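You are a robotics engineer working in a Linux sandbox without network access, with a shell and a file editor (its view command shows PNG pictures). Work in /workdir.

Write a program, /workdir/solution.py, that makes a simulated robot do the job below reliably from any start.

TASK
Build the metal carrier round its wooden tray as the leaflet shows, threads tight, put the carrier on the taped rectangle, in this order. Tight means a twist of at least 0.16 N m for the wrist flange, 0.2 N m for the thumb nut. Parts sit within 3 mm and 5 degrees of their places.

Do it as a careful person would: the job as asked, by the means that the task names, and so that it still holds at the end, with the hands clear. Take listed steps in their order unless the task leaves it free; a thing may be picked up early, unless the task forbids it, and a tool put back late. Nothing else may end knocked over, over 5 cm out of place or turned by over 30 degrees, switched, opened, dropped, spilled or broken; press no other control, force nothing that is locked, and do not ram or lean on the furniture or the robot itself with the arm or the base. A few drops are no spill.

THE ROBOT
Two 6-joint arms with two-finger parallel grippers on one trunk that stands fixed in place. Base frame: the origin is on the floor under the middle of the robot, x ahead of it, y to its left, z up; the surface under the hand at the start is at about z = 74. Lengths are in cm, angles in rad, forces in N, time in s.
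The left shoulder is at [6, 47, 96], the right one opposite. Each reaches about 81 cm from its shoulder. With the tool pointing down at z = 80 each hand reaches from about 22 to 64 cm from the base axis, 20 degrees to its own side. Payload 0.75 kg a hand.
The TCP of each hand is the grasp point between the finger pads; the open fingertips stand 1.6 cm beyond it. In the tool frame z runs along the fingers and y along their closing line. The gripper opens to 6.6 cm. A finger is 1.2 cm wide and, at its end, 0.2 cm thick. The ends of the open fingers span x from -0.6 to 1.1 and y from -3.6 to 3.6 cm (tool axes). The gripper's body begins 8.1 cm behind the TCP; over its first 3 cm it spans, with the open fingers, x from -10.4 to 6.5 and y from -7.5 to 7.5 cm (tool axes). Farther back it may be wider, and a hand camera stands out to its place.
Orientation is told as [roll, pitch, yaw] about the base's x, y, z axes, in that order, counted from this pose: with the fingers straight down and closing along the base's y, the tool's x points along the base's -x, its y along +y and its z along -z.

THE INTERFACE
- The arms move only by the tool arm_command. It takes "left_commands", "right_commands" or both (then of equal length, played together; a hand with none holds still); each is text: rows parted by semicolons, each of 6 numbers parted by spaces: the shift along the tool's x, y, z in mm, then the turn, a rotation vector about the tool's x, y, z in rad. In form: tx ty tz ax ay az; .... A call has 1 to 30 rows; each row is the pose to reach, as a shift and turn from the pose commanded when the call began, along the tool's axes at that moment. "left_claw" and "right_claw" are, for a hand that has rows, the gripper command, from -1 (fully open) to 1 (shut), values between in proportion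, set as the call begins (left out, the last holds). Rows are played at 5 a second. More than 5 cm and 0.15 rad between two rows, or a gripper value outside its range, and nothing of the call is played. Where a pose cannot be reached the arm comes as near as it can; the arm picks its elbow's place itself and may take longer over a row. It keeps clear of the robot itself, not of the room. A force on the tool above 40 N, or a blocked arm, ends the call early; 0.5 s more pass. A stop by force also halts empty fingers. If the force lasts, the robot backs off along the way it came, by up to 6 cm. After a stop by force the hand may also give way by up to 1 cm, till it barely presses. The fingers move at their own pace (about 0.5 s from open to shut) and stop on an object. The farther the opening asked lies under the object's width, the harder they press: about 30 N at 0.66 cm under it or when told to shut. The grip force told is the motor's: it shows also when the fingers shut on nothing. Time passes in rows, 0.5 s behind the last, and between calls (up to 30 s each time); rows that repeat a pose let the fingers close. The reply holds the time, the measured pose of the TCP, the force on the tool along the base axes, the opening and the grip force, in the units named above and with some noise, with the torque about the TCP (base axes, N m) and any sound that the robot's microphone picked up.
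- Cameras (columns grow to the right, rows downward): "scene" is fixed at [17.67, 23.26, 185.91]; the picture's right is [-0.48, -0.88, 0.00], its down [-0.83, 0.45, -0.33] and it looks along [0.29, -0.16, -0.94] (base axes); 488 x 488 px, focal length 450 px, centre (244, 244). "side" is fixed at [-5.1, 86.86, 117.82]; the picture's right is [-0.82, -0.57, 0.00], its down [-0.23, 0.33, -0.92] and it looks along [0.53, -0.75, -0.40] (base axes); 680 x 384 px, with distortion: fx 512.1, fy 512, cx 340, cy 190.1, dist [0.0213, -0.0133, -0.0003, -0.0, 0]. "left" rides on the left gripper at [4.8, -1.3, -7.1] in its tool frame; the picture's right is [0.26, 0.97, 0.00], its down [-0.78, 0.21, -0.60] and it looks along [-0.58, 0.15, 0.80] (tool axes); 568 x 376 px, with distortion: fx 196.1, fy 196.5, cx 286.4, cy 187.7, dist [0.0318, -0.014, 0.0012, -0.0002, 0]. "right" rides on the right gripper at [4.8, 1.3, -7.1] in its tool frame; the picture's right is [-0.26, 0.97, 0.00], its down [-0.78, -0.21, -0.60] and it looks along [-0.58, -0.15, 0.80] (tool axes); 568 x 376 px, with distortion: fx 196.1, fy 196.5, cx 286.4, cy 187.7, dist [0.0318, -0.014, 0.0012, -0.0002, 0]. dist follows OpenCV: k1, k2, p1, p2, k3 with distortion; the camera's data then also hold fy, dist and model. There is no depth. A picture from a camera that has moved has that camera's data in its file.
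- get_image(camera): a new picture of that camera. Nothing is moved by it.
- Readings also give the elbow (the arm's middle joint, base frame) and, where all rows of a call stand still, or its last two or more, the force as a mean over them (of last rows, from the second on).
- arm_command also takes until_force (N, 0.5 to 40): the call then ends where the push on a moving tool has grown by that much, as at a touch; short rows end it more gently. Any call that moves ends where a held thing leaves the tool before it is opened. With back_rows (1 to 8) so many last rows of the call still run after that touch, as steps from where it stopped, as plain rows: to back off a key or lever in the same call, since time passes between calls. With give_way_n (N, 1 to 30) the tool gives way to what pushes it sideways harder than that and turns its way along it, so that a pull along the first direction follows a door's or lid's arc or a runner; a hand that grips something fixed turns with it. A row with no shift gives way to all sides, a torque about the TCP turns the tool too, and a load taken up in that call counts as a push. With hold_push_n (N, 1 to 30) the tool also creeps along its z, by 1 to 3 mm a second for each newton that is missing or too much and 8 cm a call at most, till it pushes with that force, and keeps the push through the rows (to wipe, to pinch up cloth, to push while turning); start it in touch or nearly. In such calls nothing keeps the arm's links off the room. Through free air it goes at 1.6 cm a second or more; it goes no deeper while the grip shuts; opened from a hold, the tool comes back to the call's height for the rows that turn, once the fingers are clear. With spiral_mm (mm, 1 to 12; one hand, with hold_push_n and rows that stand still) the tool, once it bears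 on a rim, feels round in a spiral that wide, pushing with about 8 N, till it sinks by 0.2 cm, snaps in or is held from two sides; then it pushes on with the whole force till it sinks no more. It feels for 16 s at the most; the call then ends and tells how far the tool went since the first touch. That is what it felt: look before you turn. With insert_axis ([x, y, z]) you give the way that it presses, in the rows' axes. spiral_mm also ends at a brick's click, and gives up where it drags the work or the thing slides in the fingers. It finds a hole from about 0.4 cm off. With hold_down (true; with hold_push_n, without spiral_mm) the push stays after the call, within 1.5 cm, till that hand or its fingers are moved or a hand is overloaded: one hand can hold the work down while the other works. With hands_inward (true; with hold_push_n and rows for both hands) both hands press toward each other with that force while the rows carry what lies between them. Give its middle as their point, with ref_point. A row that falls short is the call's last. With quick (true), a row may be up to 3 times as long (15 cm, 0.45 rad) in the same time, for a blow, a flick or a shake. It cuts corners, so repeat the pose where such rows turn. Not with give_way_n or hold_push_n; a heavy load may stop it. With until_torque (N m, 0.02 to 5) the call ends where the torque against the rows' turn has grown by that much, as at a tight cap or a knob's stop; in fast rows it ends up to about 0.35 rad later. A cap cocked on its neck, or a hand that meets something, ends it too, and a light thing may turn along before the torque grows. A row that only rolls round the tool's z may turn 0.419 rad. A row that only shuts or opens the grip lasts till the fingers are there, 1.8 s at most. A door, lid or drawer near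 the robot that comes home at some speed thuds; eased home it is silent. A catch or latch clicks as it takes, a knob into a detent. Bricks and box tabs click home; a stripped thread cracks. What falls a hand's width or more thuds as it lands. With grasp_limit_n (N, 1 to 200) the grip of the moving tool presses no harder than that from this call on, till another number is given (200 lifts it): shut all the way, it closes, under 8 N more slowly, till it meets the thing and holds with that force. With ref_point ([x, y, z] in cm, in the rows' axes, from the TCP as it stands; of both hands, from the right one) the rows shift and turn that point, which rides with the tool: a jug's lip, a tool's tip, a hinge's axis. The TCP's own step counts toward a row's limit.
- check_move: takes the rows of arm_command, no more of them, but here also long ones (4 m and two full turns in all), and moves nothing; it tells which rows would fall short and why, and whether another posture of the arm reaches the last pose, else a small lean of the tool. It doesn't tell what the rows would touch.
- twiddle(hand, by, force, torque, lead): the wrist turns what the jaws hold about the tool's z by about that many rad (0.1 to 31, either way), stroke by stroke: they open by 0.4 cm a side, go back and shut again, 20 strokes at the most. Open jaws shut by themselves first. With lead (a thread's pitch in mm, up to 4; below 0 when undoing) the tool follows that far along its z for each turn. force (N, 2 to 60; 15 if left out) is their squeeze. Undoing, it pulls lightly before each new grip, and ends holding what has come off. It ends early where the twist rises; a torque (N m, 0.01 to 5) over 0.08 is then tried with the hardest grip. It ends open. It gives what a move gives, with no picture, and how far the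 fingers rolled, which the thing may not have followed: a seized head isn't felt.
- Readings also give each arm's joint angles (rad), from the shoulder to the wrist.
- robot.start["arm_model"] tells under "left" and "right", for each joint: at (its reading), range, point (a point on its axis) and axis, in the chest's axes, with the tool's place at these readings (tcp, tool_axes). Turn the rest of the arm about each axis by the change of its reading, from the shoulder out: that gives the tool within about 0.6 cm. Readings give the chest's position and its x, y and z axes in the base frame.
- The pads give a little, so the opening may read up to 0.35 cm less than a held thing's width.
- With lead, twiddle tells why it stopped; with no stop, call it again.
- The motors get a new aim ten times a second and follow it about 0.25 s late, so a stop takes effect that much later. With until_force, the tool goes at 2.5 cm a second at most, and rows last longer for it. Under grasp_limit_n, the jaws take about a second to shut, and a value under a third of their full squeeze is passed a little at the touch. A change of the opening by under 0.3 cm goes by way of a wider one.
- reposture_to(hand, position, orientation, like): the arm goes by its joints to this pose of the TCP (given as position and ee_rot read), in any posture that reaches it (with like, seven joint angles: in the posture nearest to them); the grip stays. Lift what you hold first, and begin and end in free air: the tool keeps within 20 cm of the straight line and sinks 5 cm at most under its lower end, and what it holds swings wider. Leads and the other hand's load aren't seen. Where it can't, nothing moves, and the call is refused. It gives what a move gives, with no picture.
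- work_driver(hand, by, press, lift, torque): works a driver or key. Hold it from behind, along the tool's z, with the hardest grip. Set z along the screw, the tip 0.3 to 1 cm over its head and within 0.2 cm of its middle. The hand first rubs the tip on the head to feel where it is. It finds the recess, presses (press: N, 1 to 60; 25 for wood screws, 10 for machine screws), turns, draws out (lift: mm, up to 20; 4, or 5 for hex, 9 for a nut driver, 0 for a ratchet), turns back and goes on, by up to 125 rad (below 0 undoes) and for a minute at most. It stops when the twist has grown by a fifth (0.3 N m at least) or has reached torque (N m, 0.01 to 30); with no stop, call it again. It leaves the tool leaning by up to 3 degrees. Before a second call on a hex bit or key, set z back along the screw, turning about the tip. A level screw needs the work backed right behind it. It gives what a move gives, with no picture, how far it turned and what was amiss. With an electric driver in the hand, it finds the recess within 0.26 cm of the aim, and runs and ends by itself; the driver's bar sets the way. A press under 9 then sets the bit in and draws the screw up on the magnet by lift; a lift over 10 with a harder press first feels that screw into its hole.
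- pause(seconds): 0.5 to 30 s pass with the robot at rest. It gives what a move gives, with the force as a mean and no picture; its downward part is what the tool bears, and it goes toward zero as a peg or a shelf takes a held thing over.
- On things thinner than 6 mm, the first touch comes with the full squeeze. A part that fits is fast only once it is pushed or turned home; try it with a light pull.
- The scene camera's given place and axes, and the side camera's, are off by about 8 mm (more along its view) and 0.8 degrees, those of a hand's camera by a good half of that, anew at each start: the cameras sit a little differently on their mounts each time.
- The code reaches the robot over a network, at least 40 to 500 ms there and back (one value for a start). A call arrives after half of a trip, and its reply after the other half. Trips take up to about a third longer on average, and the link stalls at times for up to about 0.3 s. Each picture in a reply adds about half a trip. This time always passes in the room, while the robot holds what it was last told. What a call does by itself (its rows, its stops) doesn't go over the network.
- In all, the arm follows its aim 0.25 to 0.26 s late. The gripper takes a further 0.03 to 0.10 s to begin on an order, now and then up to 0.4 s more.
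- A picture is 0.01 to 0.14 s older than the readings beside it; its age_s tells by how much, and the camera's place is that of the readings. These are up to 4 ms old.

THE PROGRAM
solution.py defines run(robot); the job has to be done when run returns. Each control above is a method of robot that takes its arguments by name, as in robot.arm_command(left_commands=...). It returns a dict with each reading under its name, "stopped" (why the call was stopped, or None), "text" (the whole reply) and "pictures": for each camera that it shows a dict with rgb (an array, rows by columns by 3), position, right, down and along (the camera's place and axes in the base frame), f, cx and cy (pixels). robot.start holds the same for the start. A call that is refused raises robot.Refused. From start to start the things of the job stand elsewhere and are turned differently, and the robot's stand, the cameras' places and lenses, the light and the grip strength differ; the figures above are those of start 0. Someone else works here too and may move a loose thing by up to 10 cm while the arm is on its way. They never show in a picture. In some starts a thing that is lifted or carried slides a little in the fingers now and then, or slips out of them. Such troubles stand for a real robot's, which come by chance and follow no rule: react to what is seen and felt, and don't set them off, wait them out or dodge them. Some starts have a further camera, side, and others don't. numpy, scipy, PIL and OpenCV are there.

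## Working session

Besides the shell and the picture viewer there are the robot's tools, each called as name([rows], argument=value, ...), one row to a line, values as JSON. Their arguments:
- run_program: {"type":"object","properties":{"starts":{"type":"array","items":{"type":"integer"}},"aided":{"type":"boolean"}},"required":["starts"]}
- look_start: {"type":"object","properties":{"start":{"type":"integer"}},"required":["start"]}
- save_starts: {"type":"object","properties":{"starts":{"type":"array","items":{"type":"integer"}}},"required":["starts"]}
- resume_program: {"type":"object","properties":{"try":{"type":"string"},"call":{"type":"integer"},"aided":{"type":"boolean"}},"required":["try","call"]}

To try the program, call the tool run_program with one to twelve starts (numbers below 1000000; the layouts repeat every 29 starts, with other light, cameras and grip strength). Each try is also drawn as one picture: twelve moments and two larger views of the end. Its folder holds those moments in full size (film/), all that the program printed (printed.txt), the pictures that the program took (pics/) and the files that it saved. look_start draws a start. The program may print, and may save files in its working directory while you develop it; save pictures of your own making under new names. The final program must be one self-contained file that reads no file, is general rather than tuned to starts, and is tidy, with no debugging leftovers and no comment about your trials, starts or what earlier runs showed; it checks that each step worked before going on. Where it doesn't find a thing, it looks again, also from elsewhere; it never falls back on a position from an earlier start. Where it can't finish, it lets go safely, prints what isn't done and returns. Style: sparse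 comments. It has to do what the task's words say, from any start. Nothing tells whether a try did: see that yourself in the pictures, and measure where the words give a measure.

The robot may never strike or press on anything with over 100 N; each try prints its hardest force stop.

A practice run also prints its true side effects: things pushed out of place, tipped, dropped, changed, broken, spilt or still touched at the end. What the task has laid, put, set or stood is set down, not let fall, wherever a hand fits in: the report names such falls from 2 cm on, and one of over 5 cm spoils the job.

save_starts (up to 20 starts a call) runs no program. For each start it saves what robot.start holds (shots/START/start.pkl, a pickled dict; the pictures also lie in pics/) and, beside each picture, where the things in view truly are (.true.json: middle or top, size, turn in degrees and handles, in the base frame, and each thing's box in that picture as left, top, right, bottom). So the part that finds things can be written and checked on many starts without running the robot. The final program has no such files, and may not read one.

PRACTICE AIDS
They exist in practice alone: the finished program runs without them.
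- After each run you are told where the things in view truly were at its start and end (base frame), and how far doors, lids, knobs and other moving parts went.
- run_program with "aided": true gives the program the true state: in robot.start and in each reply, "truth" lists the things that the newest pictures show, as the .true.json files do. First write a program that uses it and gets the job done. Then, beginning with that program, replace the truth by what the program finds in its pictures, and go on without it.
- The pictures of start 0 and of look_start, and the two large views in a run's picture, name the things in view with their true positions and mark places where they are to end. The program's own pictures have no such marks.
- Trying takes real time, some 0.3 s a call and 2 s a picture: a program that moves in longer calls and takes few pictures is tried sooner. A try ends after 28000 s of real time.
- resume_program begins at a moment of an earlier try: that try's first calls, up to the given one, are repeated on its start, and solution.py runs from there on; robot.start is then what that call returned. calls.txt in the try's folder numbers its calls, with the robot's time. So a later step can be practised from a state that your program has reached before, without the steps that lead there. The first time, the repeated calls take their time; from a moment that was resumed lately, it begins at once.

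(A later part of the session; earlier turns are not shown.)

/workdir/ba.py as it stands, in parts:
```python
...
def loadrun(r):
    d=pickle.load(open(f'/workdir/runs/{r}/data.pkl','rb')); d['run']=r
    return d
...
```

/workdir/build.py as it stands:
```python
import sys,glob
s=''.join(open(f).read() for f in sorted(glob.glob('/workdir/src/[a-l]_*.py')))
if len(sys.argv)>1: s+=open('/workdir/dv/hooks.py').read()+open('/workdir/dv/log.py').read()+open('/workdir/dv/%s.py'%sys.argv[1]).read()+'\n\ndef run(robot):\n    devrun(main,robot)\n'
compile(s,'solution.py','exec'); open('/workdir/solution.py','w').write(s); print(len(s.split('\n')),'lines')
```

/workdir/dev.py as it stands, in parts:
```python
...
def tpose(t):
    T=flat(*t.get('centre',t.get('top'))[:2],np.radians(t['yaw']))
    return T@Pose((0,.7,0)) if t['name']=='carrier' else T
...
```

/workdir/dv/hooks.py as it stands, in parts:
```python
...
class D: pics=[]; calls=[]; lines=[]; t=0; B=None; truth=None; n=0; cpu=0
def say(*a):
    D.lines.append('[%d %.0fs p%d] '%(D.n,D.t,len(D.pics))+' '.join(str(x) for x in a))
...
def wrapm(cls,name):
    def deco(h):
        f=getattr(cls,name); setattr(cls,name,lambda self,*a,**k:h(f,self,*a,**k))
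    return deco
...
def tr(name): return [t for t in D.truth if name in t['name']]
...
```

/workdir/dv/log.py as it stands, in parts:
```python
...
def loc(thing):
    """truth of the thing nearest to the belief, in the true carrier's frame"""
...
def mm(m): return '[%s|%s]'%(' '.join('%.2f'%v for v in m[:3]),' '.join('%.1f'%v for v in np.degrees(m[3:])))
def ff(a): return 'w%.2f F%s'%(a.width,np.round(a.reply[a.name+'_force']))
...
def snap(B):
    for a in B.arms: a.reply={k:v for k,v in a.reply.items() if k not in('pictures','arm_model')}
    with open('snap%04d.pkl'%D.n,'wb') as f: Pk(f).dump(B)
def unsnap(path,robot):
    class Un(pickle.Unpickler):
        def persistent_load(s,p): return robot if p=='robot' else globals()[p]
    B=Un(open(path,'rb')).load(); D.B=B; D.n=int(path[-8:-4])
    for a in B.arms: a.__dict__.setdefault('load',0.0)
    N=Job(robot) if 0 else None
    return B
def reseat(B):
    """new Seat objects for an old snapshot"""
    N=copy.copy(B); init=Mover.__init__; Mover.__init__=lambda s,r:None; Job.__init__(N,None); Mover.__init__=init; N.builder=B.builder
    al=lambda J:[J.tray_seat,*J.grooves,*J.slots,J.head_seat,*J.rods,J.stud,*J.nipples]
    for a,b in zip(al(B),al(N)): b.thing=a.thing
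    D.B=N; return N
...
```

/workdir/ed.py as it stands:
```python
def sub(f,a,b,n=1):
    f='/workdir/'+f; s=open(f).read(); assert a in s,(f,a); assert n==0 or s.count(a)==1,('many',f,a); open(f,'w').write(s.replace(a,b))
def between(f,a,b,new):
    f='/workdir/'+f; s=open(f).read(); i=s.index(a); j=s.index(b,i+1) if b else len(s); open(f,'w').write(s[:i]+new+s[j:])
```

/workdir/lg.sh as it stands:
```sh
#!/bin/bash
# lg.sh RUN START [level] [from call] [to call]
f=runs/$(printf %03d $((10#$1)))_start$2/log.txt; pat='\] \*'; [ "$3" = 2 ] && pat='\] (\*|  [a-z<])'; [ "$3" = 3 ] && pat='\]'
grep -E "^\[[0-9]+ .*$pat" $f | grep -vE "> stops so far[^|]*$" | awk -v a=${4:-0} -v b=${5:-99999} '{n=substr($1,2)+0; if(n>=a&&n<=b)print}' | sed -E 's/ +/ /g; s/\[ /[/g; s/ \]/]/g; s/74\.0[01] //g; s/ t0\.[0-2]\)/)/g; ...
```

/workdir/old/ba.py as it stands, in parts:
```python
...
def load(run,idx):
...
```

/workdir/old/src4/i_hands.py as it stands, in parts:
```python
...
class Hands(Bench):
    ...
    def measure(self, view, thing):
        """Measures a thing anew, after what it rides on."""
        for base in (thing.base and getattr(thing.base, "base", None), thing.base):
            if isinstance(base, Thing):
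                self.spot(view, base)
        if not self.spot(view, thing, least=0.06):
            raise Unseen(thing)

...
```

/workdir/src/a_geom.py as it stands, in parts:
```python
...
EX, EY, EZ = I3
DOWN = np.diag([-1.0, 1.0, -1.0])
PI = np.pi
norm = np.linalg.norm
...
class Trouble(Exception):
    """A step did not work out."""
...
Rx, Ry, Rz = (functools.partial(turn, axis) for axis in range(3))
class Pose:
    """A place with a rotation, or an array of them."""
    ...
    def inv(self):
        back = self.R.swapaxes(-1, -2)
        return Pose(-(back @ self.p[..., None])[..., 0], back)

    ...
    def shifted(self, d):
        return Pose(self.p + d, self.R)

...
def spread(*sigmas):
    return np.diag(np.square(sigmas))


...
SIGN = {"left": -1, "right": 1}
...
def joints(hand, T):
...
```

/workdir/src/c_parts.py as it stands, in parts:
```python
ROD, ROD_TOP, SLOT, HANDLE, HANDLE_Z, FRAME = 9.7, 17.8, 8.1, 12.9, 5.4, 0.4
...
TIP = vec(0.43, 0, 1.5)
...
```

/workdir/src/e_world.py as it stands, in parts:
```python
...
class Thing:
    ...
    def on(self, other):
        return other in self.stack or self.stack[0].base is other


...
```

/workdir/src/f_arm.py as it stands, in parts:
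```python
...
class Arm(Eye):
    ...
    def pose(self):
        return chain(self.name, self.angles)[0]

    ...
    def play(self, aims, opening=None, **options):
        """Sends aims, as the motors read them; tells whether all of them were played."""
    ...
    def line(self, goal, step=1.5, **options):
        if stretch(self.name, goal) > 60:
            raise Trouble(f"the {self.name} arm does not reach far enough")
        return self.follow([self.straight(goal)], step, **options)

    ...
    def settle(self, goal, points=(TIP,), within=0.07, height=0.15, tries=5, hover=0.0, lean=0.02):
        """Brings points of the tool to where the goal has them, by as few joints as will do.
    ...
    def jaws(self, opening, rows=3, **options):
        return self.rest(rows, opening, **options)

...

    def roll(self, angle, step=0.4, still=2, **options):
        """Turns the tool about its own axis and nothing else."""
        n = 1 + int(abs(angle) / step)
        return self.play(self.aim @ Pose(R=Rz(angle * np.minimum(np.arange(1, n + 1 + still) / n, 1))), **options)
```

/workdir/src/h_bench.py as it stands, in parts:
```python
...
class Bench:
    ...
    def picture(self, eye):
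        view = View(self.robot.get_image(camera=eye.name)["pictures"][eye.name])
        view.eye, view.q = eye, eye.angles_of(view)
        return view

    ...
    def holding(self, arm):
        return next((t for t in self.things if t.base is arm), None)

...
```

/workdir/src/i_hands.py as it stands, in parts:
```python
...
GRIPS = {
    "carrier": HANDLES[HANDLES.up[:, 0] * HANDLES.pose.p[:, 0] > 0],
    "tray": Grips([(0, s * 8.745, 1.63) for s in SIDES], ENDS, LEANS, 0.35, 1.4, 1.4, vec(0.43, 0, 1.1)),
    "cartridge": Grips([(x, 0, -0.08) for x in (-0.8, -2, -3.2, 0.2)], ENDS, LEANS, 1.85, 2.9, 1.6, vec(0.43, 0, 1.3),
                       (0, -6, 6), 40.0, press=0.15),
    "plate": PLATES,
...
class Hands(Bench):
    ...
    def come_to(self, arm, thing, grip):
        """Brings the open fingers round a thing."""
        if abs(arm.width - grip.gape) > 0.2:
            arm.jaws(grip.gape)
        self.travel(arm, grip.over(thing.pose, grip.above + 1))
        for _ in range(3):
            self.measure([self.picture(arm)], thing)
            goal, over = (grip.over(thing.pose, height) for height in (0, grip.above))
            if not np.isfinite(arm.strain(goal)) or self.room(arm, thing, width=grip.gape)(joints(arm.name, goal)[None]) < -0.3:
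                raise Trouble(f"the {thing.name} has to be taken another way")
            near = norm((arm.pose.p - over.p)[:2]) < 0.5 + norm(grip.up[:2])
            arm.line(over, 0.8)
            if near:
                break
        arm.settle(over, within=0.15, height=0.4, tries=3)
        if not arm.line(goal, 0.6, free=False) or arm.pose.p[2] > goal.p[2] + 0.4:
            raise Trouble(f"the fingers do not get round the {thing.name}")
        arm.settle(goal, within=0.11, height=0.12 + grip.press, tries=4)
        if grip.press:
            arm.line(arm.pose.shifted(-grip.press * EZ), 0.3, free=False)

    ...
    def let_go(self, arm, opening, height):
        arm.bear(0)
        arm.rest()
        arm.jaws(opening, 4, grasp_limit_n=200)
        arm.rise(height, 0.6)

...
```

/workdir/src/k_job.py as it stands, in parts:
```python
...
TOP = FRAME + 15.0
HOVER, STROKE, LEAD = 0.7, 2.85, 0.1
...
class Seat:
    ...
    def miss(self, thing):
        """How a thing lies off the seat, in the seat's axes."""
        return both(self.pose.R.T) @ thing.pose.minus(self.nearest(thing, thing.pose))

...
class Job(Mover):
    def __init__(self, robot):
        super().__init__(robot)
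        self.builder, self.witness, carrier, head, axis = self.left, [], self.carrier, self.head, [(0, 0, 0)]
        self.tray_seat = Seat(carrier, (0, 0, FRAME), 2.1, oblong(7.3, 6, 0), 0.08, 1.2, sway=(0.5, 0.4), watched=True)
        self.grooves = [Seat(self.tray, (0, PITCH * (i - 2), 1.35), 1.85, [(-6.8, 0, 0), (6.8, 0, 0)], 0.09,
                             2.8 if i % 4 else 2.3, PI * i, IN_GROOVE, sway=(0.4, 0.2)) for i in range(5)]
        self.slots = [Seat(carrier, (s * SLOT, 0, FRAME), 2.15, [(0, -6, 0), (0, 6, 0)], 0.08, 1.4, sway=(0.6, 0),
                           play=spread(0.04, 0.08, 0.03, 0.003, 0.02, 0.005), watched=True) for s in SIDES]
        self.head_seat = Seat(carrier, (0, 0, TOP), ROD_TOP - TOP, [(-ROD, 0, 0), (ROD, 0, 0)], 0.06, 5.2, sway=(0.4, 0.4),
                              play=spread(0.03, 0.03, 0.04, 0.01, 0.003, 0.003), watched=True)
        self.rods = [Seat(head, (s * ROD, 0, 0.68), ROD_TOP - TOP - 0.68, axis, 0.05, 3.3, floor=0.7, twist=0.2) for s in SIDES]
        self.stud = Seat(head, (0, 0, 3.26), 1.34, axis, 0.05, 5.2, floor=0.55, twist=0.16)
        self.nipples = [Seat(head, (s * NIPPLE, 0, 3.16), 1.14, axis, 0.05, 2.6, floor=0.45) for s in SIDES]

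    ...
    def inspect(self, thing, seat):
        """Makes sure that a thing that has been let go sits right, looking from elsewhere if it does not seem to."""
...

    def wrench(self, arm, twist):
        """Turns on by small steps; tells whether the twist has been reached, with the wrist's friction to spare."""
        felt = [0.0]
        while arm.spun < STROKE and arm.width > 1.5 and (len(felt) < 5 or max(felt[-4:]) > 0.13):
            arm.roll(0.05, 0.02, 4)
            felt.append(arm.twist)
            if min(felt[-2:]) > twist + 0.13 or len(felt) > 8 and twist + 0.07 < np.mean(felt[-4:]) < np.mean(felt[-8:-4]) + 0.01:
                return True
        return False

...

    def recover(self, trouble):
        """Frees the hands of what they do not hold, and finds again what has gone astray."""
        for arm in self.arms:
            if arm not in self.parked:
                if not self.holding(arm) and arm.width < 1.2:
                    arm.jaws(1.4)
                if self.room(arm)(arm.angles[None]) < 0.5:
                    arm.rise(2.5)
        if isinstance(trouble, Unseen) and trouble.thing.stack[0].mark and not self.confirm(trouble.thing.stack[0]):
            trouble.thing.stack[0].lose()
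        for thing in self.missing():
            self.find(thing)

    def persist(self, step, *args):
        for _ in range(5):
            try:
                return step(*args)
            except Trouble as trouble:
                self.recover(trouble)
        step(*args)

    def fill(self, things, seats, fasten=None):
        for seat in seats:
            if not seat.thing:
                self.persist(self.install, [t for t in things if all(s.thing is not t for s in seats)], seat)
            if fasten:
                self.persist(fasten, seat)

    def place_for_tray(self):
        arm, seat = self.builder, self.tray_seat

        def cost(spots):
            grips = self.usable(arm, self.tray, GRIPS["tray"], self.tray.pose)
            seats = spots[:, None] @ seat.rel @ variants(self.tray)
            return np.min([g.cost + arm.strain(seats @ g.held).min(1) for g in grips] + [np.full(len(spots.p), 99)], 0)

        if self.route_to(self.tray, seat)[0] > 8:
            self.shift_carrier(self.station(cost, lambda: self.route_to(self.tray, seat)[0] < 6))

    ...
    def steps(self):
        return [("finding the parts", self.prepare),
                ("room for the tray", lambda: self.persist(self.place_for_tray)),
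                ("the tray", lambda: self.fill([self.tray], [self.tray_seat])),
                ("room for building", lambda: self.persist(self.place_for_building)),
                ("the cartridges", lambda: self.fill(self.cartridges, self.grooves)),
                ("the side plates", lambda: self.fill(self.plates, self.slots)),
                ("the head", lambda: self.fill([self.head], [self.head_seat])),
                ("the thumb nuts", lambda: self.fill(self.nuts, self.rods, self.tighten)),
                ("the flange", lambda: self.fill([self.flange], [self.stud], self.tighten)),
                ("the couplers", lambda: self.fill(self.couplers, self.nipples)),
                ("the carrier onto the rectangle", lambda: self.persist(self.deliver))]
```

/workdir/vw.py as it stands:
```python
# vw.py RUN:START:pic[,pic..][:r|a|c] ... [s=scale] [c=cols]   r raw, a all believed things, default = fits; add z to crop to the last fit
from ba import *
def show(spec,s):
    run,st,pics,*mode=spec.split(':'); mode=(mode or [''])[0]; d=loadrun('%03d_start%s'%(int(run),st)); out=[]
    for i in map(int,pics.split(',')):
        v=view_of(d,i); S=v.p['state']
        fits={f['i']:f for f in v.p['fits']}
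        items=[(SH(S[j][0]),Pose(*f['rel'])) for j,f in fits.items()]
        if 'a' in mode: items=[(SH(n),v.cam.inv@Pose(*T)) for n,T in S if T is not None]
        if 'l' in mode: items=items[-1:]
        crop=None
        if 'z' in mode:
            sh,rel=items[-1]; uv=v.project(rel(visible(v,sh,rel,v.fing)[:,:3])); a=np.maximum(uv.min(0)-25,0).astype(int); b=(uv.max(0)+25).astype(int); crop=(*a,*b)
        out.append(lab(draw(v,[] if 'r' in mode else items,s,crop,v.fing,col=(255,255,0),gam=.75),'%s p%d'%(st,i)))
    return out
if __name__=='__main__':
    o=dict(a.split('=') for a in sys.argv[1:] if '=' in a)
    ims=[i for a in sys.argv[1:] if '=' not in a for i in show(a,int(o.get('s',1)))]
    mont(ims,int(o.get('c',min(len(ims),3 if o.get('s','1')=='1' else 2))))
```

```bash
cd /workdir && grep -E "roll [0-9]|wrench|torque grew" runs/012_start33/log.txt | sed -E 's/ +/ /g; s/F\[.*\] ff/ff/; s/ p[0-9]+\]/]/; s/<arm_command> //; s/\(left hand.*//' | awk '{n=substr($1,2)+0; if(n<650)print}' | cut -c1-95 | awk 'NR<=40 || NR%2==0' | head -90; python - <<'E'
from ba import *
d=loadrun('012_start33'); last=None
for i,c in enumerate(d['calls']):
    T=c[2].get('truth')
    if not T: continue
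    C=[t for t in T if t['name']=='carrier']
    if C: CC=tpose(C[0]); cy=C[0]['yaw']
    h=[t for t in T if 'head' in t['name']]
    if h:
        p=CC.inv(np.array(h[0]['centre'])); key=(round(p[2],1),h[0]['tilt'],round((h[0]['yaw']-cy)/3),cy)
        if key!=last: print(i+476,np.round(p,1),h[0]['tilt'],h[0]['yaw'],cy)
        last=key
E
```

```text
[494 893s] roll 5.59 True tw 0.06 spun 2.85 w2.45 ff 24.0 T[-9.69 -0.04 17.5 ] y-21 t0
[499 905s] roll 5.70 True tw 0.02 spun 2.85 w2.42 ff 24.2 T[-9.69 -0.04 17.4 ] y11 t0
[506 918s] roll 5.70 True tw 0.05 spun 2.84 w2.44 ff 23.9 T[-9.69 -0.04 17.3 ] y44 t0
[511 929s] roll 5.70 True tw 0.06 spun 2.85 w2.46 ff 24.1 T[-9.69 -0.04 17.2 ] y76 t0
[518 943s] roll 5.69 True tw 0.05 spun 2.85 w2.49 ff 23.7 T[-9.79 -0.05 17.1 ] y109 t0
[524 960s] roll 5.69 True tw 0.08 spun 2.84 w2.52 ff 23.9 T[-9.7 0.06 17. ] y144 t0
[530 977s] roll 5.70 True tw 0.13 spun 2.84 w2.43 ff 23.9 T[-9.69 -0.04 16.9 ] y-169 t0
[537 989s] stopped in row 10 
[537 989s] roll 5.70 False tw -0.11 spun -1.16 w2.43 ff 23.7 T[-9.7 0.06 16.9 ] y92 t0
[538 991s] roll 0.05 True tw 0.14 spun -1.13 w2.43 ff 24.0 T[-9.7 0.06 16.9 ] y91 t0
[539 993s] roll 0.05 True tw 0.14 spun -1.08 w2.43 ff 23.4 T[-9.7 0.06 16.9 ] y88 t0
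[540 995s] roll 0.05 True tw 0.12 spun -1.03 w2.43 ff 23.6 T[-9.7 0.06 16.9 ] y85 t0
[541 997s] roll 0.05 True tw 0.14 spun -0.98 w2.43 ff 24.4 T[-9.7 0.06 16.9 ] y82 t0
[542 999s] roll 0.05 True tw 0.10 spun -0.94 w2.43 ff 24.2 T[-9.7 0.06 16.9 ] y80 t0
[543 1001s] roll 0.05 True tw 0.14 spun -0.89 w2.43 ff 23.9 T[-9.7 0.06 16.9 ] y77 t0
[544 1003s] roll 0.05 True tw 0.25 spun -0.84 w2.43 ff 24.1 T[-9.7 0.06 16.9 ] y75 t0
[545 1005s] roll 0.05 True tw 0.33 spun -0.79 w2.46 ff 24.3 T[-9.7 0.06 16.9 ] y75 t0
[546 1007s] roll 0.05 True tw 0.28 spun -0.74 w2.46 ff 23.8 T[-9.7 0.06 16.9 ] y75 t0
[547 1009s] roll 0.05 True tw 0.31 spun -0.69 w2.47 ff 23.7 T[-9.7 0.06 16.9 ] y75 t0
[548 1011s] roll 0.05 True tw 0.17 spun -0.63 w2.46 ff 23.8 T[-9.7 0.06 16.9 ] y75 t0
[549 1013s] roll 0.05 True tw 0.25 spun -0.59 w2.45 ff 23.0 T[-9.71 -0.11 16.9 ] y76 t0
[550 1015s] roll 0.05 True tw 0.18 spun -0.53 w2.41 ff 23.7 T[-9.63 -0. 16.9 ] y76 t0
[551 1017s] roll 0.05 True tw 0.26 spun -0.49 w2.40 ff 24.3 T[-9.63 -0. 16.9 ] y75 t0
[552 1019s] roll 0.05 True tw 0.21 spun -0.44 w2.40 ff 23.7 T[-9.63 -0. 16.9 ] y75 t0
[553 1021s] roll 0.05 True tw 0.31 spun -0.40 w2.40 ff 23.6 T[-9.73 -0.01 16.9 ] y75 t0
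[554 1023s] roll 0.05 True tw 0.29 spun -0.34 w2.33 ff 24.8 T[-9.73 -0.01 16.9 ] y75 t0
[555 1025s] roll 0.05 True tw 0.26 spun -0.29 w2.31 ff 23.9 T[-9.75 -0.08 16.9 ] y76 t0
[556 1027s] roll 0.05 True tw -0.04 spun -0.22 w2.24 ff 24.4 T[-9.76 0.02 16.9 ] y76 t0
[557 1029s] roll 0.05 True tw 0.06 spun -0.18 w2.18 ff 24.3 T[-9.75 -0.08 16.9 ] y76 t0
[558 1031s] roll 0.05 True tw 0.10 spun -0.13 w2.15 ff 23.8 T[-9.66 0.03 16.9 ] y75 t0
[559 1032s] roll 0.05 True tw 0.09 spun -0.08 w2.08 ff 23.8 T[-9.66 0.03 16.9 ] y75 t0
[559 1032s] * wrench False
[572 1053s] stopped in row 3 
[572 1053s] roll 5.54 False tw -0.10 spun -2.34 w2.45 ff 24.1 T[-9.66 0.03 16.9 ] y76 t0
[573 1054s] roll 0.05 True tw 0.21 spun -2.32 w2.45 ff 24.0 T[-9.66 0.03 16.9 ] y75 t0
[574 1056s] roll 0.05 True tw 0.17 spun -2.26 w2.44 ff 23.7 T[-9.66 0.03 16.9 ] y75 t0
[575 1058s] roll 0.05 True tw 0.30 spun -2.22 w2.43 ff 24.2 T[-9.66 0.03 16.9 ] y75 t0
[576 1060s] roll 0.05 True tw 0.28 spun -2.17 w2.39 ff 23.6 T[-9.66 0.03 16.9 ] y75 t0
[577 1062s] roll 0.05 True tw 0.21 spun -2.11 w2.36 ff 24.0 T[-9.66 0.03 16.9 ] y75 t0
[578 1064s] roll 0.05 True tw 0.25 spun -2.07 w2.38 ff 24.3 T[-9.76 0.02 16.9 ] y75 t0
[580 1068s] roll 0.05 True tw 0.30 spun -1.97 w2.29 ff 24.0 T[-9.76 0.02 16.9 ] y75 t0
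[582 1072s] roll 0.05 True tw 0.19 spun -1.87 w2.27 ff 23.5 T[-9.66 0.03 16.9 ] y75 t0
[584 1076s] roll 0.05 True tw -0.02 spun -1.76 w2.13 ff 23.7 T[-9.66 0.03 16.9 ] y76 t0
[586 1080s] roll 0.05 True tw 0.05 spun -1.65 w2.07 ff 24.2 T[-9.67 0.13 16.9 ] y75 t0
[597 1096s] stopped in row 3 
[598 1098s] roll 0.05 True tw 0.28 spun -2.32 w2.45 ff 24.3 T[-9.69 -0.04 16.9 ] y76 t0
[600 1102s] roll 0.05 True tw 0.23 spun -2.21 w2.45 ff 24.1 T[-9.69 -0.04 16.9 ] y76 t0
[602 1106s] roll 0.05 True tw 0.36 spun -2.12 w2.46 ff 24.2 T[-9.69 -0.04 16.9 ] y76 t0
[604 1109s] roll 0.05 True tw 0.18 spun -2.02 w2.38 ff 24.0 T[-9.69 -0.04 16.9 ] y76 t0
[606 1113s] roll 0.05 True tw 0.11 spun -1.90 w2.38 ff 24.3 T[-9.69 -0.04 16.9 ] y76 t0
[608 1117s] roll 0.05 True tw 0.25 spun -1.81 w2.32 ff 24.1 T[-9.69 -0.04 16.9 ] y76 t0
[610 1121s] roll 0.05 True tw -0.06 spun -1.70 w2.22 ff 23.7 T[-9.69 -0.04 16.9 ] y76 t0
[612 1125s] roll 0.05 True tw 0.12 spun -1.61 w2.12 ff 24.3 T[-9.69 -0.04 16.9 ] y75 t0
[626 1144s] stopped in row 3 
[627 1146s] roll 0.05 True tw 0.25 spun -2.33 w2.45 ff 24.1 T[-9.69 -0.04 16.9 ] y76 t0
[629 1150s] roll 0.05 True tw 0.24 spun -2.22 w2.47 ff 24.3 T[-9.69 -0.04 16.9 ] y76 t0
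[631 1154s] roll 0.05 True tw 0.26 spun -2.13 w2.44 ff 24.6 T[-9.69 -0.04 16.9 ] y76 t0
[633 1158s] roll 0.05 True tw 0.20 spun -2.02 w2.36 ff 23.9 T[-9.69 -0.04 16.9 ] y76 t0
[635 1162s] roll 0.05 True tw 0.15 spun -1.92 w2.35 ff 24.6 T[-9.69 -0.04 16.9 ] y76 t0
[637 1165s] roll 0.05 True tw 0.32 spun -1.83 w2.32 ff 24.4 T[-9.78 -0.06 16.9 ] y75 t0
[639 1169s] roll 0.05 True tw 0.08 spun -1.71 w2.17 ff 24.1 T[-9.78 -0.06 16.9 ] y76 t0
[641 1173s] roll 0.05 True tw 0.21 spun -1.63 w2.12 ff 24.4 T[-9.69 -0.04 16.9 ] y75 t0
[643 1177s] roll 0.05 True tw 0.12 spun -1.52 w1.77 ff 24.0 T[-9.73 -0.01 16.9 ] y82 t0
[645 1181s] roll 0.05 True tw 1.00 spun -1.47 w1.77 ff 24.1 T[-9.77 0.01 16.9 ] y81 t0
476 [ 0.   0.  17.7] 0 -95.0 -95.0
529 [-0.1 -0.  18. ] 2 -95.0 -95.0
537 [-0.2 -0.  18.4] 5 -95.0 -95.0
549 [-0.2 -0.  18.4] 5 -96.0 -96.0
555 [-0.2 -0.  18.4] 5 -97.0 -97.0
596 [-0.2  0.1 18.4] 5 -98.0 -98.0
643 [-0.1 -0.1 18.1] 3 -99.0 -99.0
644 [-0.   0.  18.1] 3 -100.0 -100.0
647 [-0.1 -0.1 18.3] 4 -102.0 -101.0
648 [-0.2 -0.1 18.4] 5 -102.0 -101.0
687 [-0.1 -0.1 18.3] 4 -102.0 -101.0
692 [-0.2 -0.1 18.4] 5 -102.0 -101.0
696 [-0.2 -0.1 18.3] 4 -102.0 -101.0
701 [-0.2 -0.  18.4] 5 -102.0 -101.0
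705 [-0.2 -0.  18.3] 4 -102.0 -101.0
710 [-0.2 -0.  18.4] 5 -102.0 -101.0
715 [-0.2 -0.  18.3] 4 -102.0 -101.0
720 [-0.2 -0.  18.3] 5 -101.0 -101.0
726 [-0.2 -0.  18.3] 4 -101.0 -101.0
731 [-0.2 -0.  18.3] 5 -101.0 -101.0
739 [-0.2 -0.  18.3] 4 -101.0 -101.0
744 [-0.2 -0.  18.3] 5 -101.0 -101.0
748 [-0.2 -0.  18.3] 4 -101.0 -101.0
753 [-0.2 -0.  18.3] 5 -101.0 -101.0
757 [-0.2 -0.  18.3] 4 -101.0 -101.0
833 [-0.2 -0.  18.3] 5 -101.0 -101.0
834 [-0.2 -0.  18.3] 4 -101.0 -101.0
843 [-0.2 -0.  18.3] 5 -101.0 -101.0
845 [-0.2 -0.  18.3] 4 -101.0 -101.0
846 [-0.2 -0.  18.3] 5 -101.0 -101.0
847 [-0.2 -0.  18.4] 5 -101.0 -101.0
848 [-0.2 -0.  18.3] 4 -101.0 -101.0
850 [-0.2 -0.  18.3] 5 -101.0 -101.0
855 [-0.2 -0.  18.3] 4 -101.0 -101.0
989 [-0.1 -0.  18.3] 5 -101.0 -101.0
1000 [-0.2 -0.  18.6] 6 -102.0 -101.0
1002 [-0.1 -0.  18.4] 5 -101.0 -101.0
1013 [-0.3 -0.1 18.8] 8 -103.0 -102.0
1035 [-0.5 -0.3 19.1] 9 -103.0 -102.0
1036 [-0.5 -0.4 19. ] 9 -104.0 -102.0
1038 [-0.5 -0.4 18.9] 9 -105.0 -102.0
1040 [-0.5 -0.4 19. ] 9 -105.0 -102.0
1041 [-0.5 -0.4 18.9] 9 -105.0 -102.0
1042 [-0.5 -0.4 18.9] 8 -105.0 -102.0
1049 [-0.4 -0.5 18.8] 8 -104.0 -102.0
1061 [-0.5 -0.7 19.2] 10 -107.0 -102.0
1063 [-0.4 -0.8 18.8] 8 -107.0 -102.0
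1073 [-0.4 -1.  19.1] 10 -109.0 -102.0
1079 [-0.5 -1.1 19.2] 10 -109.0 -102.0
1080 [-0.5 -1.  19.1] 10 -109.0 -102.0
1081 [-0.4 -1.1 19.1] 9 -109.0 -102.0
1083 [-0.4 -1.1 19. ] 9 -109.0 -102.0
1088 [-0.4 -1.1 19.1] 9 -109.0 -102.0
1090 [-0.4 -1.1 19. ] 9 -109.0 -102.0
1100 [-0.4 -1.1 18.9] 8 -109.0 -102.0
1102 [-0.3 -1.2 18.4] 5 -109.0 -102.0
1112 [-0.4 -1.2 18.8] 8 -111.0 -105.0
1113 [-0.4 -1.3 18.7] 7 -113.0 -105.0
1116 [-0.4 -1.3 18.6] 7 -113.0 -105.0
1117 [-0.4 -1.3 18.6] 6 -113.0 -105.0
1119 [-0.3 -1.4 18.5] 6 -113.0 -105.0
1123 [-0.3 -1.4 18.4] 5 -114.0 -105.0
1125 [-0.4 -1.6 18.4] 5 -116.0 -106.0
1126 [-0.4 -1.9 18.4] 5 -119.0 -108.0
1127 [-0.4 -2.1 18.4] 5 -122.0 -109.0
1128 [-0.6 -2.4 18.4] 5 -125.0 -110.0
1129 [-0.5 -2.6 18.3] 5 -127.0 -111.0
1130 [-0.6 -2.9 18.3] 5 -130.0 -112.0
1131 [-0.7 -3.1 18.3] 5 -133.0 -114.0
1132 [-0.7 -3.4 18.3] 5 -135.0 -115.0
1133 [-0.9 -3.6 18.3] 5 -138.0 -116.0
1134 [-1.  -3.9 18.3] 5 -141.0 -117.0
1136 [-1.  -3.9 18.2] 4 -141.0 -117.0
1142 [-1.  -3.9 18.1] 3 -141.0 -117.0
1145 [-1.  -3.9 17.9] 1 -140.0 -117.0
1146 [-1.  -3.9 18. ] 3 -140.0 -117.0
1147 [-1.  -3.9 18.2] 4 -140.0 -117.0
```

```bash
cd /workdir && python - <<'E'
import pickle,glob,numpy as np
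for r in sorted(glob.glob('runs/00[89]_*')):
    d=pickle.load(open(r+'/data.pkl','rb')); out=[]
    for h in ('left','right'):
      for lo,hi in ((.2,.5),(.8,1.1),(1.3,2.6),(3.3,4.2)):
        f=[c[2][h+'_finger_force'] for c in d['calls'] if h+'_finger_force' in c[2] and lo<c[2][h+'_gripper_width']<hi and c[2][h+'_finger_force']>13]
        out.append('%.0f'%np.median(f) if f else '-')
    print(r[5:],*out)
E
W=170 ./lg.sh 12 33 3 1138 1150; python vw.py 12:33:15,16,17:r s=1 c=3
```

```text
008_start0 30 - 30 - - 30 - -
008_start12 28 28 28 - - - - -
008_start14 - - - - - - - -
008_start16 - - - - - - - -
008_start4 33 - - - - - - -
008_start8 26 26 - - - - - -
009_start1 33 33 33 33 - - - 33
009_start10 33 33 33 - - - - -
009_start14 33 33 33 33 - - - 33
009_start16 33 - - - - - - -
009_start23 33 - 33 - - 33 - -
009_start3 33 - 33 33 - 33 - 33
009_start33 24 14 24 24 - 24 - -
009_start37 33 - 33 - - - - -
[1138 2054s p70] 69 left carrier sh0.17 ti0.26 pa0.08 off1.1 d [0.17 -0.18 0.01] [-0. 0. 0.9]
[1138 2054s p70] 69 left carrier sh0.55 ti1.00 pa0.09 off3.4 d [2.64 -1.95 0.01] [0. -0.2 -11.4]
[1138 2054s p70] 69 left head sh0.35 ti0.48 pa0.85 off1.6 d [-0.16 -0.17 -0.06] [0.1 -0. -0.9]
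[1138 2054s p70] 69 left head sh0.37 ti0.44 pa0.85 off1.4 d [-0.17 -0.13 -0.14] [0.6 -0. -0.9]
[1138 2054s p70] 69 left flange sh0.91 ti0.83 pa1.00 off2.8 d [0.56 0.25 -0.34] [-0. 0.1 0.5]
[1138 2054s p70] * take left coupler (60.60 27.75 y-0.0) lean0 skew0 cost3.5
[1141 2061s p71] 70 left coupler sh0.97 ti0.97 pa1.00 off0.2 d [0.04 0.01 -0.01] [0. -0. 0.]
[1145 2066s p71] settle False 3 [0.36 -0.19 1.30|-1.6 -0.9 1.3]
[1146 2069s p71] * TROUBLE the fingers do not get round the coupler come_to<grasp<take<fetch<install<persist
[1146 2069s p71] * take left coupler (60.62 27.74 73.98 y-0.1) lean0 skew0 cost3.8
[1149 2079s p72] 71 left coupler sh0.93 ti1.00 pa1.00 off0.5 d [0.02 0.01 -0.03] [0. 0. -0.]
[1150 2080s p72] settle True 0 [0.11 0.01 0.37|-0.4 -0.3 0.2]
```

View /workdir/v/a.png

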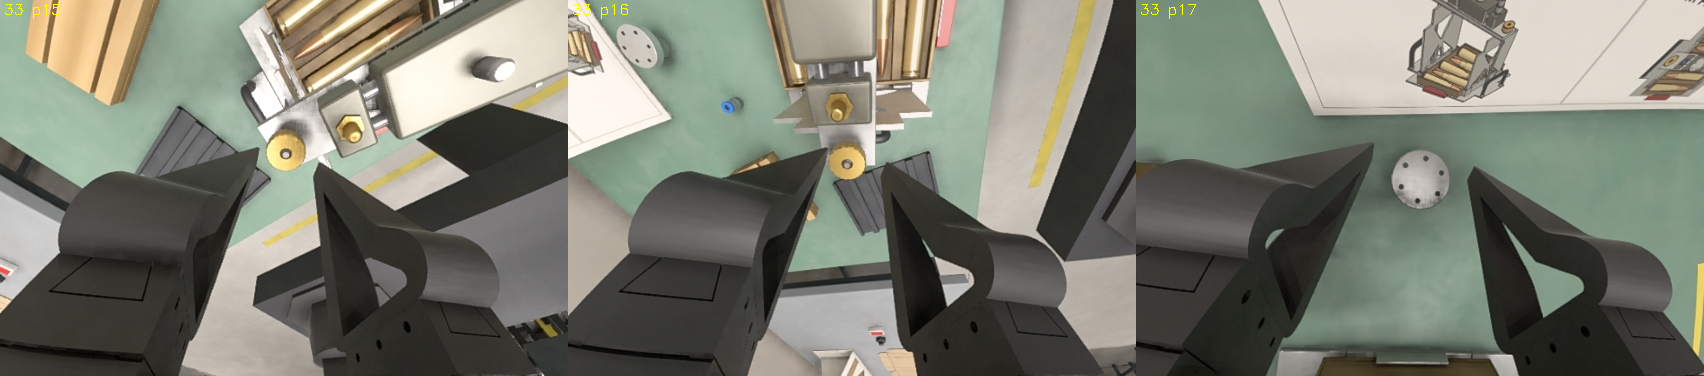

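```bash
cd /workdir && python - <<'E'
from ed import *
between('src/f_arm.py','    def roll(self',None,'''    def roll(self, angle, step=0.4, still=2, about=0.0, **options):
        """Turns the tool about its own axis, or one that lies so far beside it along the pads."""
        n = 1 + int(abs(angle) / step)
        turns = Pose(about * EX, Rz(angle * np.minimum(np.arange(1, n + 1 + still) / n, 1)))
        return self.play(self.aim @ turns @ Pose(-about * EX), **options)
''')
sub('src/i_hands.py','''        if not arm.line(goal, 0.6, free=False) or arm.pose.p[2] > goal.p[2] + 0.4:
            raise''','''        if not any(arm.line(goal, 0.6, free=False) and arm.pose.p[2] < goal.p[2] + 0.4 for _ in range(2)):
            raise''')
sub('src/k_job.py','''(s * ROD, 0, 0.68), ROD_TOP - TOP - 0.68, axis, 0.05, 3.3, floor=0.7,''','''(s * ROD, 0, 0.78), ROD_TOP - TOP - 0.78, axis, 0.05, 3.3, floor=0.6,''')
between('src/k_job.py','    def wrench(self','    def recover','''    def poise(self, seat, spun, aside=0.0):
        """Brings the open fingers round a screwed part, with the wrist rolled so far and the part aside of its axis."""
        arm, thing, grips = self.builder, seat.thing, GRIPS[seat.thing.name][:]
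        grips.gape, grips.pad, grips.pose = seat.gape, grips.pad + aside * EX, grips.pose @ Pose(-aside * EX)
        rolls = SIGN[arm.name] * (joints(arm.name, thing.pose @ grips.pose)[:, 5] - arm.x[5])
        grip = grips[np.argmin(np.abs(rolls - spun))]
        self.come_to(arm, thing, grip)
        return grip

    def screw(self, seat, gap=-1.0):
        """Runs a part down its thread stroke by stroke, till that gap is left or it is snug."""
        arm, thing, thing.play = self.builder, seat.thing, seat.play + spread(0, 0, 0.1, 0, 0, 0)
        grip = self.poise(seat, 0.15 - STROKE)
        for _ in range(13):
            arm.jaws(0, 4)
            start, height = arm.spun, thing.home.p[2] - seat.rel.p[2]
            if abs(arm.width - grip.width) > 0.3:
                break
            angle = min(STROKE - start, 2 * PI * max(height - gap, 0) / LEAD)
            snug = not arm.roll(angle, 0.4 if height > 0.2 else 0.25, until_torque=0.1) or arm.twist > 0.17
            if snug and gap > 0:
                arm.roll(start - arm.spun)
            drop = LEAD * (arm.spun - start) / (2 * PI)
            thing.rel = thing.home = thing.home.shifted(-min(height, drop) * EZ)
            if snug or height - drop < gap + 0.02:
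                return self.let_go(arm, seat.gape, grip.above + 1)
            arm.jaws(seat.gape)
            arm.roll(-STROKE - arm.spun)
            with contextlib.suppress(Unseen):
                self.measure([self.picture(arm)], thing)
            arm.settle(Pose((thing.pose @ grip.pose).p, Rz(arm.pose.yaw + PI) @ DOWN), [grip.pad], 0.1, 0.15, 5, lean=0.02)
        self.let_go(arm, seat.gape, grip.above + 1)
        raise Trouble(f"the {thing.name} does not run down its thread")

    def wrench(self, seat):
        """Turns a snug part on by small steps, in the middle of the pads; gives the greatest twist felt."""
        arm, felt = self.builder, [0.0]
        grip = self.poise(seat, -1.0, TIP[0])
        arm.jaws(0, 5)
        while len(felt) < 12 and abs(arm.width - grip.width) < 0.3 and min(felt[-2:]) < seat.twist + 0.15:
            arm.roll(0.04, 0.015, 4, TIP[0])
            felt.append(arm.twist)
        self.let_go(arm, seat.gape, grip.above + 1)
        return max(felt)

    def tighten(self, seat):
        twist = self.wrench(seat)
        if twist < seat.twist + 0.1:
            if twist < 0.15:
                self.screw(seat)
            raise Trouble(f"the {seat.thing.name} does not come tight")
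        self.witness, seat.floor, seat.thing.home = [], 0.05, seat.rel
        self.inspect(seat.thing, seat)

    def fasten(self, things, seats):
        """Screws parts on. None is tightened before all are down, as one nut alone would lever the head up."""
        for seat in seats:
            self.fill(things, seats[:1 + seats.index(seat)])
            self.persist(self.screw, seat, -1.0 if seat is seats[-1] else 0.17)
        for seat in seats[:-1]:
            self.persist(self.screw, seat)
        for seat in seats:
            self.persist(self.tighten, seat)

''')
between('src/k_job.py','    def fill(self','    def place_for_tray','''    def fill(self, things, seats):
        for seat in seats:
            if not seat.thing:
                self.persist(self.install, [t for t in things if all(s.thing is not t for s in seats)], seat)

''')
sub('src/k_job.py','self.fill(self.nuts, self.rods, self.tighten)','self.fasten(self.nuts, self.rods)')
sub('src/k_job.py','self.fill([self.flange], [self.stud], self.tighten)','self.fasten([self.flange], [self.stud])')
sub('src/k_job.py','''        arm, thing, thing.play = self.builder, seat.thing, seat.play + spread(0, 0, 0.1, 0, 0, 0)
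        grip = self.poise''','''        arm, thing = self.builder, seat.thing
        thing.play = seat.play + spread(0, 0, 0.1, 0, 0, 0)
        grip = self.poise''')
E
cat >> dv/log.py <<'E'
def hd():
    h=tr('head'); return 'H%.1f t%s'%(h[0]['centre'][2]-74,h[0]['tilt']) if h else ''
def st(arm,tag):
    B=D.B; t=min([s.thing for s in B.rods+[B.stud] if s.thing],key=lambda t:norm(t.pose.p-arm.pose.p))
    say('  ',tag,'tw %.2f'%arm.twist,'spun %.2f'%arm.spun,'w%.2f'%arm.width,loc(t),hd())
@wrapm(Arm,'roll')
def _(f,a,angle,*x,**k):
    r=f(a,angle,*x,**k)
    if angle>-1: st(a,'roll %.2f %s'%(angle,'' if r else 'STOP'))
    return r
@wrapm(Job,'wrench')
def _(f,B,seat):
    r=f(B,seat); say('* wrench',seat.thing.name,'%.2f'%r,loc(seat.thing),hd()); return r
@wrapm(Job,'screw')
def _(f,B,seat,*a):
    r=f(B,seat,*a); say('* screwed',seat.thing.name,a,mm(seat.miss(seat.thing)),loc(seat.thing),hd()); return r
@wrapm(Job,'click')
def _(f,B,arm):
    t=B.holding(arm); r=f(B,arm); say('* click',r,ff(arm),loc(t)); return r
E
cat > dv/e7.py <<'E'
def rec(B,trouble,f=Job.recover):
    D.cpu+=1
    if D.cpu>4: say('* TROUBLE',trouble); raise RuntimeError('stop')
    f(B,trouble)
Job.recover=rec
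def probe(B,seat,aside,n,way=1,dz=0):
    arm=B.builder; say('* probe',aside,way,dz); grip=B.poise(seat,-1.,aside)
    if dz: arm.settle(arm.pose.shifted(dz*EZ),height=.08)
    arm.jaws(0,5)
    for k in range(n):
        if arm.width>1.5 and abs(arm.twist)<.75: arm.roll(way*.04,.015,4,aside)
    B.let_go(arm,seat.gape,grip.above+1)
def main(robot):
    B=reseat(unsnap('/workdir/runs/009_start33/snap0475.pkl',robot)); B.left.load=.3
    for a in B.arms: a.snapped=False
    try:
        B.fasten(B.nuts,B.rods); snap(B)
        probe(B,B.rods[1],.43,10); probe(B,B.rods[1],.25,8); probe(B,B.rods[1],.43,8,1,.35); probe(B,B.rods[1],.43,7,-1); probe(B,B.rods[1],.43,10)
        B.fasten([B.flange],[B.stud]); snap(B)
        probe(B,B.stud,.43,12); probe(B,B.stud,.43,6,-1)
        B.fill(B.couplers,B.nipples[:1])
    finally: snap(B)
E
python build.py e7
```

```text
2556 lines
```

resume_program(try="009_start33", call=475, aided=true)

```text
start 33: the program ran to its end; ended at 1370 s after 287 calls; force stops 0; side effects: none; picture: runs/013_start33/film.png
truly, at the start (base frame, cm): carrier middle [46.8, 5.0, 82.9], turned -90.0 degrees; short wooden tray middle [42.4, 30.8, 75.1], turned -81.0 degrees; inert cartridge middle [35.0, 49.1, 75.4], turned 10.0 degrees; inert cartridge middle [38.3, 49.6, 75.4], turned 10.0 degrees; inert cartridge middle [41.7, 50.0, 75.4], turned 10.0 degrees; inert cartridge middle [45.1, 50.5, 75.4], turned 10.0 degrees; inert cartridge middle [48.4, 51.0, 75.4], turned 10.0 degrees; pierced side plate middle [59.7, 43.3, 82.5], turned 12.0 degrees; pierced side plate middle [64.6, 44.4, 82.5], turned 12.0 degrees; air cylinder head middle [31.3, -5.1, 76.3], turned 89.0 degrees; thumb nut middle [60.6, 14.0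, 74.7], turned -1.0 degrees; thumb nut middle [46.6, -21.5, 74.7], turned -11.0 degrees; wrist flange middle [65.9, 19.9, 75.8], turned 46.0 degrees; blue air coupler middle [60.3, 28.1, 75.4], turned 130.0 degrees; blue air coupler middle [62.1, -15.5, 75.4], turned -102.0 degrees; taped rectangle top [42.5, -28.5, 74.0], turned -90.0 degrees
truly, at the end (base frame, cm): carrier middle [40.2, 21.7, 82.9], turned -97.0 degrees; short wooden tray middle [41.0, 21.5, 75.5], turned 83.0 degrees; inert cartridge middle [48.0, 20.5, 75.7], turned 170.0 degrees; inert cartridge middle [34.2, 22.3, 75.7], turned -5.0 degrees; inert cartridge middle [37.8, 21.9, 75.7], turned 173.0 degrees; inert cartridge middle [44.4, 21.2, 75.7], turned 174.0 degrees; inert cartridge middle [41.0, 21.5, 75.7], turned 12.0 degrees; pierced side plate middle [41.9, 29.6, 81.9], turned -97.0 degrees; pierced side plate middle [39.9, 13.6, 81.9], turned 83.0 degrees; air cylinder head middle [40.9, 21.5, 91.7], turned -97.0 degrees; thumb nut middle [42.1, 31.2, 90.9], turned 28.0 degrees; thumb nut middle [39.7, 12.0, 90.9], turned -49.0 degrees; wrist flange middle [65.9, 19.9, 75.8], turned 46.0 degrees; blue air coupler middle [60.3, 28.1, 75.4], turned 130.0 degrees; blue air coupler middle [62.1, -15.5, 75.4], turned -102.0 degrees; taped rectangle top [42.5, -28.5, 74.0], turned -90.0 degrees
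n.py", line 2431, in devrun
    try: main(Proxy(robot))
         ~~~~^^^^^^^^^^^^^^
  File "solution.py", line 2546, in main
    B.fasten(B.nuts,B.rods); snap(B)
    ~~~~~~~~^^^^^^^^^^^^^^^
  File "solution.py", line 2280, in fasten
    self.persist(self.tighten, seat)
    ~~~~~~~~~~~~^^^^^^^^^^^^^^^^^^^^
  File "solution.py", line 2300, in persist
    self.recover(trouble)
    ~~~~~~~~~~~~^^^^^^^^^
  File "solution.py", line 2532, in rec
    if D.cpu>4: say('* TROUBLE',trouble); raise RuntimeError('stop')
                                          ^^^^^^^^^^^^^^^^^^^^^^^^^^
RuntimeError: stop

[762 1370s p34] real 969 cpu 12
```

```bash
cd /workdir && W=120 ./lg.sh 13 33 2 | grep -vE "sight|aligned|dipped|settle|stopped in row" | sed -E 's/ p[0-9]+\]/]/; s/T\[.*\] y/y/' | head -150
```

```text
[483 870s] lower True calls 1 [-0.07 0.10 0.65|0.1 -0.0 -0.0] w2.49 F[12. -6. 0.] y-63 t1
[488 874s] * installed nut [0.05 -0.01 0.59|0.0 0.2 -0.0] y-62 t0
[527 950s] * screwed nut (0.17,) [0.00 -0.00 0.17|0.0 0.0 -0.0] y-171 t0 H17.7 t0
[527 950s] * take right nut (46.66 -21.81 y-0.0) lean0 skew0 cost0.0
[537 970s] taken w2.43 F[8. 5. -7.] inhand [0.02 -0.02 0.08] y83 t0
[545 981s] * set_down nut (29.50 0.50 y0.0) -> (29.56 0.63 74.02 y0.1)
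[545 981s] * take left nut (29.56 0.63 74.02 y0.1) lean0 skew0 cost0.0
[558 1005s] taken w2.43 F[0. -1. -7.] inhand [-0.08 -0.04 0.02] y82 t1
[567 1024s] feel [-0.06 0.02 0.86|0.0 0.2 0.0] -> [-0.11 0.03 0.47|-0.3 0.5 -0.0] w2.43 F[10. -10. 15.]
[568 1025s] lower True calls 4 [-0.09 0.03 0.46|0.1 0.1 0.0] w2.43 F[12. -12. 2.] y76 t0
[573 1030s] * installed nut [-0.04 -0.03 0.46|0.2 0.1 -0.0] y76 t0
[621 1130s] * screwed nut (-1.0,) [0.00 0.00 0.00|-0.0 0.0 -0.0] y47 t0 H17.8 t1
[655 1193s] * screwed nut () [0.00 0.00 0.00|-0.0 0.0 -0.0] y-161 t0 H17.7 t0
[678 1232s] * wrench nut 0.20 y176 t0 H17.7 t0
[678 1232s] * TROUBLE the nut does not come tight tighten<persist
[697 1264s] * wrench nut 0.25 y153 t0 H17.7 t0
[697 1264s] * TROUBLE the nut does not come tight tighten<persist
[717 1298s] * wrench nut 0.20 y144 t0 H17.7 t0
[717 1298s] * TROUBLE the nut does not come tight tighten<persist
[740 1335s] * wrench nut 0.24 y131 t0 H17.7 t0
[740 1335s] * TROUBLE the nut does not come tight tighten<persist
[762 1370s] * wrench nut 0.29 y125 t0 H17.7 t0
[762 1370s] * TROUBLE the nut does not come tight
```

```bash
cd /workdir && grep -E "roll -?[0-9]|wrench" runs/013_start33/log.txt | sed -E 's/ +/ /g; s/ [0-9]+s p[0-9]+\]/]/; s/T\[.*\] y/y/; s/ t0 / /; s/roll //; s/spun //' | cut -c1-60 | paste - - | column -t -s$'\t'; W=150 ./lg.sh 13 33 3 655 668
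```

```text
[655 1193s p29] * screwed nut () [0.00 0.00 0.00|-0.0 0.0 -0.0] T[-9.75 -0.08 16.9] y-161 t0 H17.7 t0
[657 1196s p30] 29 left carrier sh0.97 ti0.38 pa0.06 off0.6 d [0.03 -0.15 -0.] [-0. -0. 0.3]
[657 1196s p30] 29 left head sh0.86 ti0.92 pa0.41 off1.2 d [-0.04 -0.05 0.04] [0.1 0.4 -0.4]
[657 1196s p30] 29 left nut sh0.95 ti0.86 pa0.96 off0.7 d [-0.06 0.08 -0.07] [0. 0. 0.]
[658 1198s p30] settle True 0 [0.08 0.04 0.29|-0.2 -0.8 0.8]
[663 1204s p30] settle False 4 [0.10 0.00 0.05|-0.3 -0.4 1.0]
[665 1208s p30] roll 0.04 tw 0.18 spun -0.89 w2.44 T[-9.65 -0.07 16.9] y-162 t0 H17.7 t0
[666 1210s p30] roll 0.04 tw 0.17 spun -0.85 w2.44 T[-9.65 -0.07 16.9] y-164 t0 H17.7 t0
[667 1212s p30] roll 0.04 tw 0.17 spun -0.80 w2.44 T[-9.65 -0.07 16.9] y-167 t0 H17.7 t0
[668 1214s p30] roll 0.04 tw 0.15 spun -0.77 w2.44 T[-9.65 -0.07 16.9] y-169 t0 H17.7 t0bash: column: command not found
```

```bash
cd /workdir && grep -E "roll -?[0-9]|wrench" runs/013_start33/log.txt | sed -E 's/ +/ /g; s/ [0-9]+s p[0-9]+\]/]/; s/T\[.*\] y/y/; s/ t0 / /; s/roll //; s/spun //; s/H17.7 t0//; s/0.04 tw //' | cut -c1-60 | paste - - - 
```

```text
[496] 5.59 tw 0.09 2.84 w2.43 y-21 	[501] 5.70 tw 0.01 2.85 w2.45 y12 	[509] 5.69 tw 0.00 2.84 w2.43 y45 
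[519] 5.68 tw 0.06 2.84 w2.46 y79 	[524] 4.38 tw 0.14 1.53 w2.50 y-171 	[580] 5.44 tw 0.06 2.84 w2.49 y127 
[587] 5.70 tw 0.09 2.84 w2.43 y166 	[592] 5.70 tw 0.04 2.84 w2.41 y-160 	[599] 5.69 tw 0.08 2.84 w2.46 y-127 
[606] 5.70 tw 0.07 2.84 w2.49 y-95 	[613] 5.70 tw 0.04 2.84 w2.51 y-61 	[618] 5.70 STOP tw -0.15 1.62 w2.52 y47 H17.8 t1
[632] 5.56 tw 0.08 2.83 w2.42 y-133 	[642] 5.71 tw 0.04 2.85 w2.47 y-101 	[652] 5.72 STOP tw -0.17 -1.88 w2.44 y-161 
[665] 0.18 -0.89 w2.44 y-162 	[666] 0.17 -0.85 w2.44 y-164 	[667] 0.17 -0.80 w2.44 y-167 
[668] 0.15 -0.77 w2.44 y-169 	[669] 0.20 -0.73 w2.44 y-171 	[670] 0.16 -0.69 w2.44 y-173 
[671] 0.13 -0.65 w2.44 y-176 	[672] 0.15 -0.61 w2.44 y-178 	[673] 0.17 -0.58 w2.44 y-180 
[674] 0.18 -0.53 w2.44 y178 	[675] 0.20 -0.49 w2.44 y176 	[678] * wrench nut 0.20 y176 
[684] 0.12 -0.88 w2.48 y174 	[685] 0.24 -0.84 w2.48 y172 	[686] 0.19 -0.81 w2.48 y170 
[687] 0.25 -0.77 w2.48 y168 	[688] 0.18 -0.73 w2.48 y166 	[689] 0.19 -0.69 w2.48 y164 
[690] 0.20 -0.65 w2.48 y161 	[691] 0.22 -0.61 w2.48 y159 	[692] 0.22 -0.57 w2.48 y157 
[693] 0.22 -0.53 w2.48 y155 	[694] 0.22 -0.50 w2.48 y153 	[697] * wrench nut 0.25 y153 
[704] 0.14 -0.86 w2.49 y153 	[705] 0.13 -0.82 w2.49 y153 	[706] 0.09 -0.77 w2.48 y153 
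[707] 0.06 -0.73 w2.47 y153 	[708] 0.13 -0.69 w2.46 y153 	[709] 0.13 -0.66 w2.42 y153 
[710] 0.19 -0.62 w2.41 y152 	[711] 0.17 -0.58 w2.41 y150 	[712] 0.17 -0.54 w2.41 y148 
[713] 0.18 -0.50 w2.42 y146 	[714] 0.20 -0.46 w2.42 y144 	[717] * wrench nut 0.20 y144 
[727] 0.10 -1.11 w2.45 y144 	[728] 0.01 -1.06 w2.45 y144 	[729] 0.14 -1.02 w2.44 y144 
[730] 0.14 -0.99 w2.43 y144 	[731] 0.16 -0.95 w2.44 y143 	[732] 0.22 -0.92 w2.44 y141 
[733] 0.24 -0.87 w2.44 y139 	[734] 0.18 -0.83 w2.44 y137 	[735] 0.24 -0.80 w2.44 y135 
[736] 0.22 -0.76 w2.44 y133 	[737] 0.23 -0.71 w2.44 y131 	[740] * wrench nut 0.24 y131 
[749] 0.11 -0.84 w2.46 y131 	[750] 0.15 -0.81 w2.46 y131 	[751] 0.19 -0.77 w2.46 y131 
[752] 0.26 -0.74 w2.46 y130 	[753] 0.24 -0.70 w2.46 y129 	[754] 0.25 -0.66 w2.47 y128 
[755] 0.28 -0.62 w2.48 y127 	[756] 0.27 -0.58 w2.46 y126 	[757] 0.29 -0.54 w2.47 y126 
[758] 0.24 -0.50 w2.52 y125 	[759] 0.24 -0.46 w2.52 y125 	[762] * wrench nut 0.29 y125 
```

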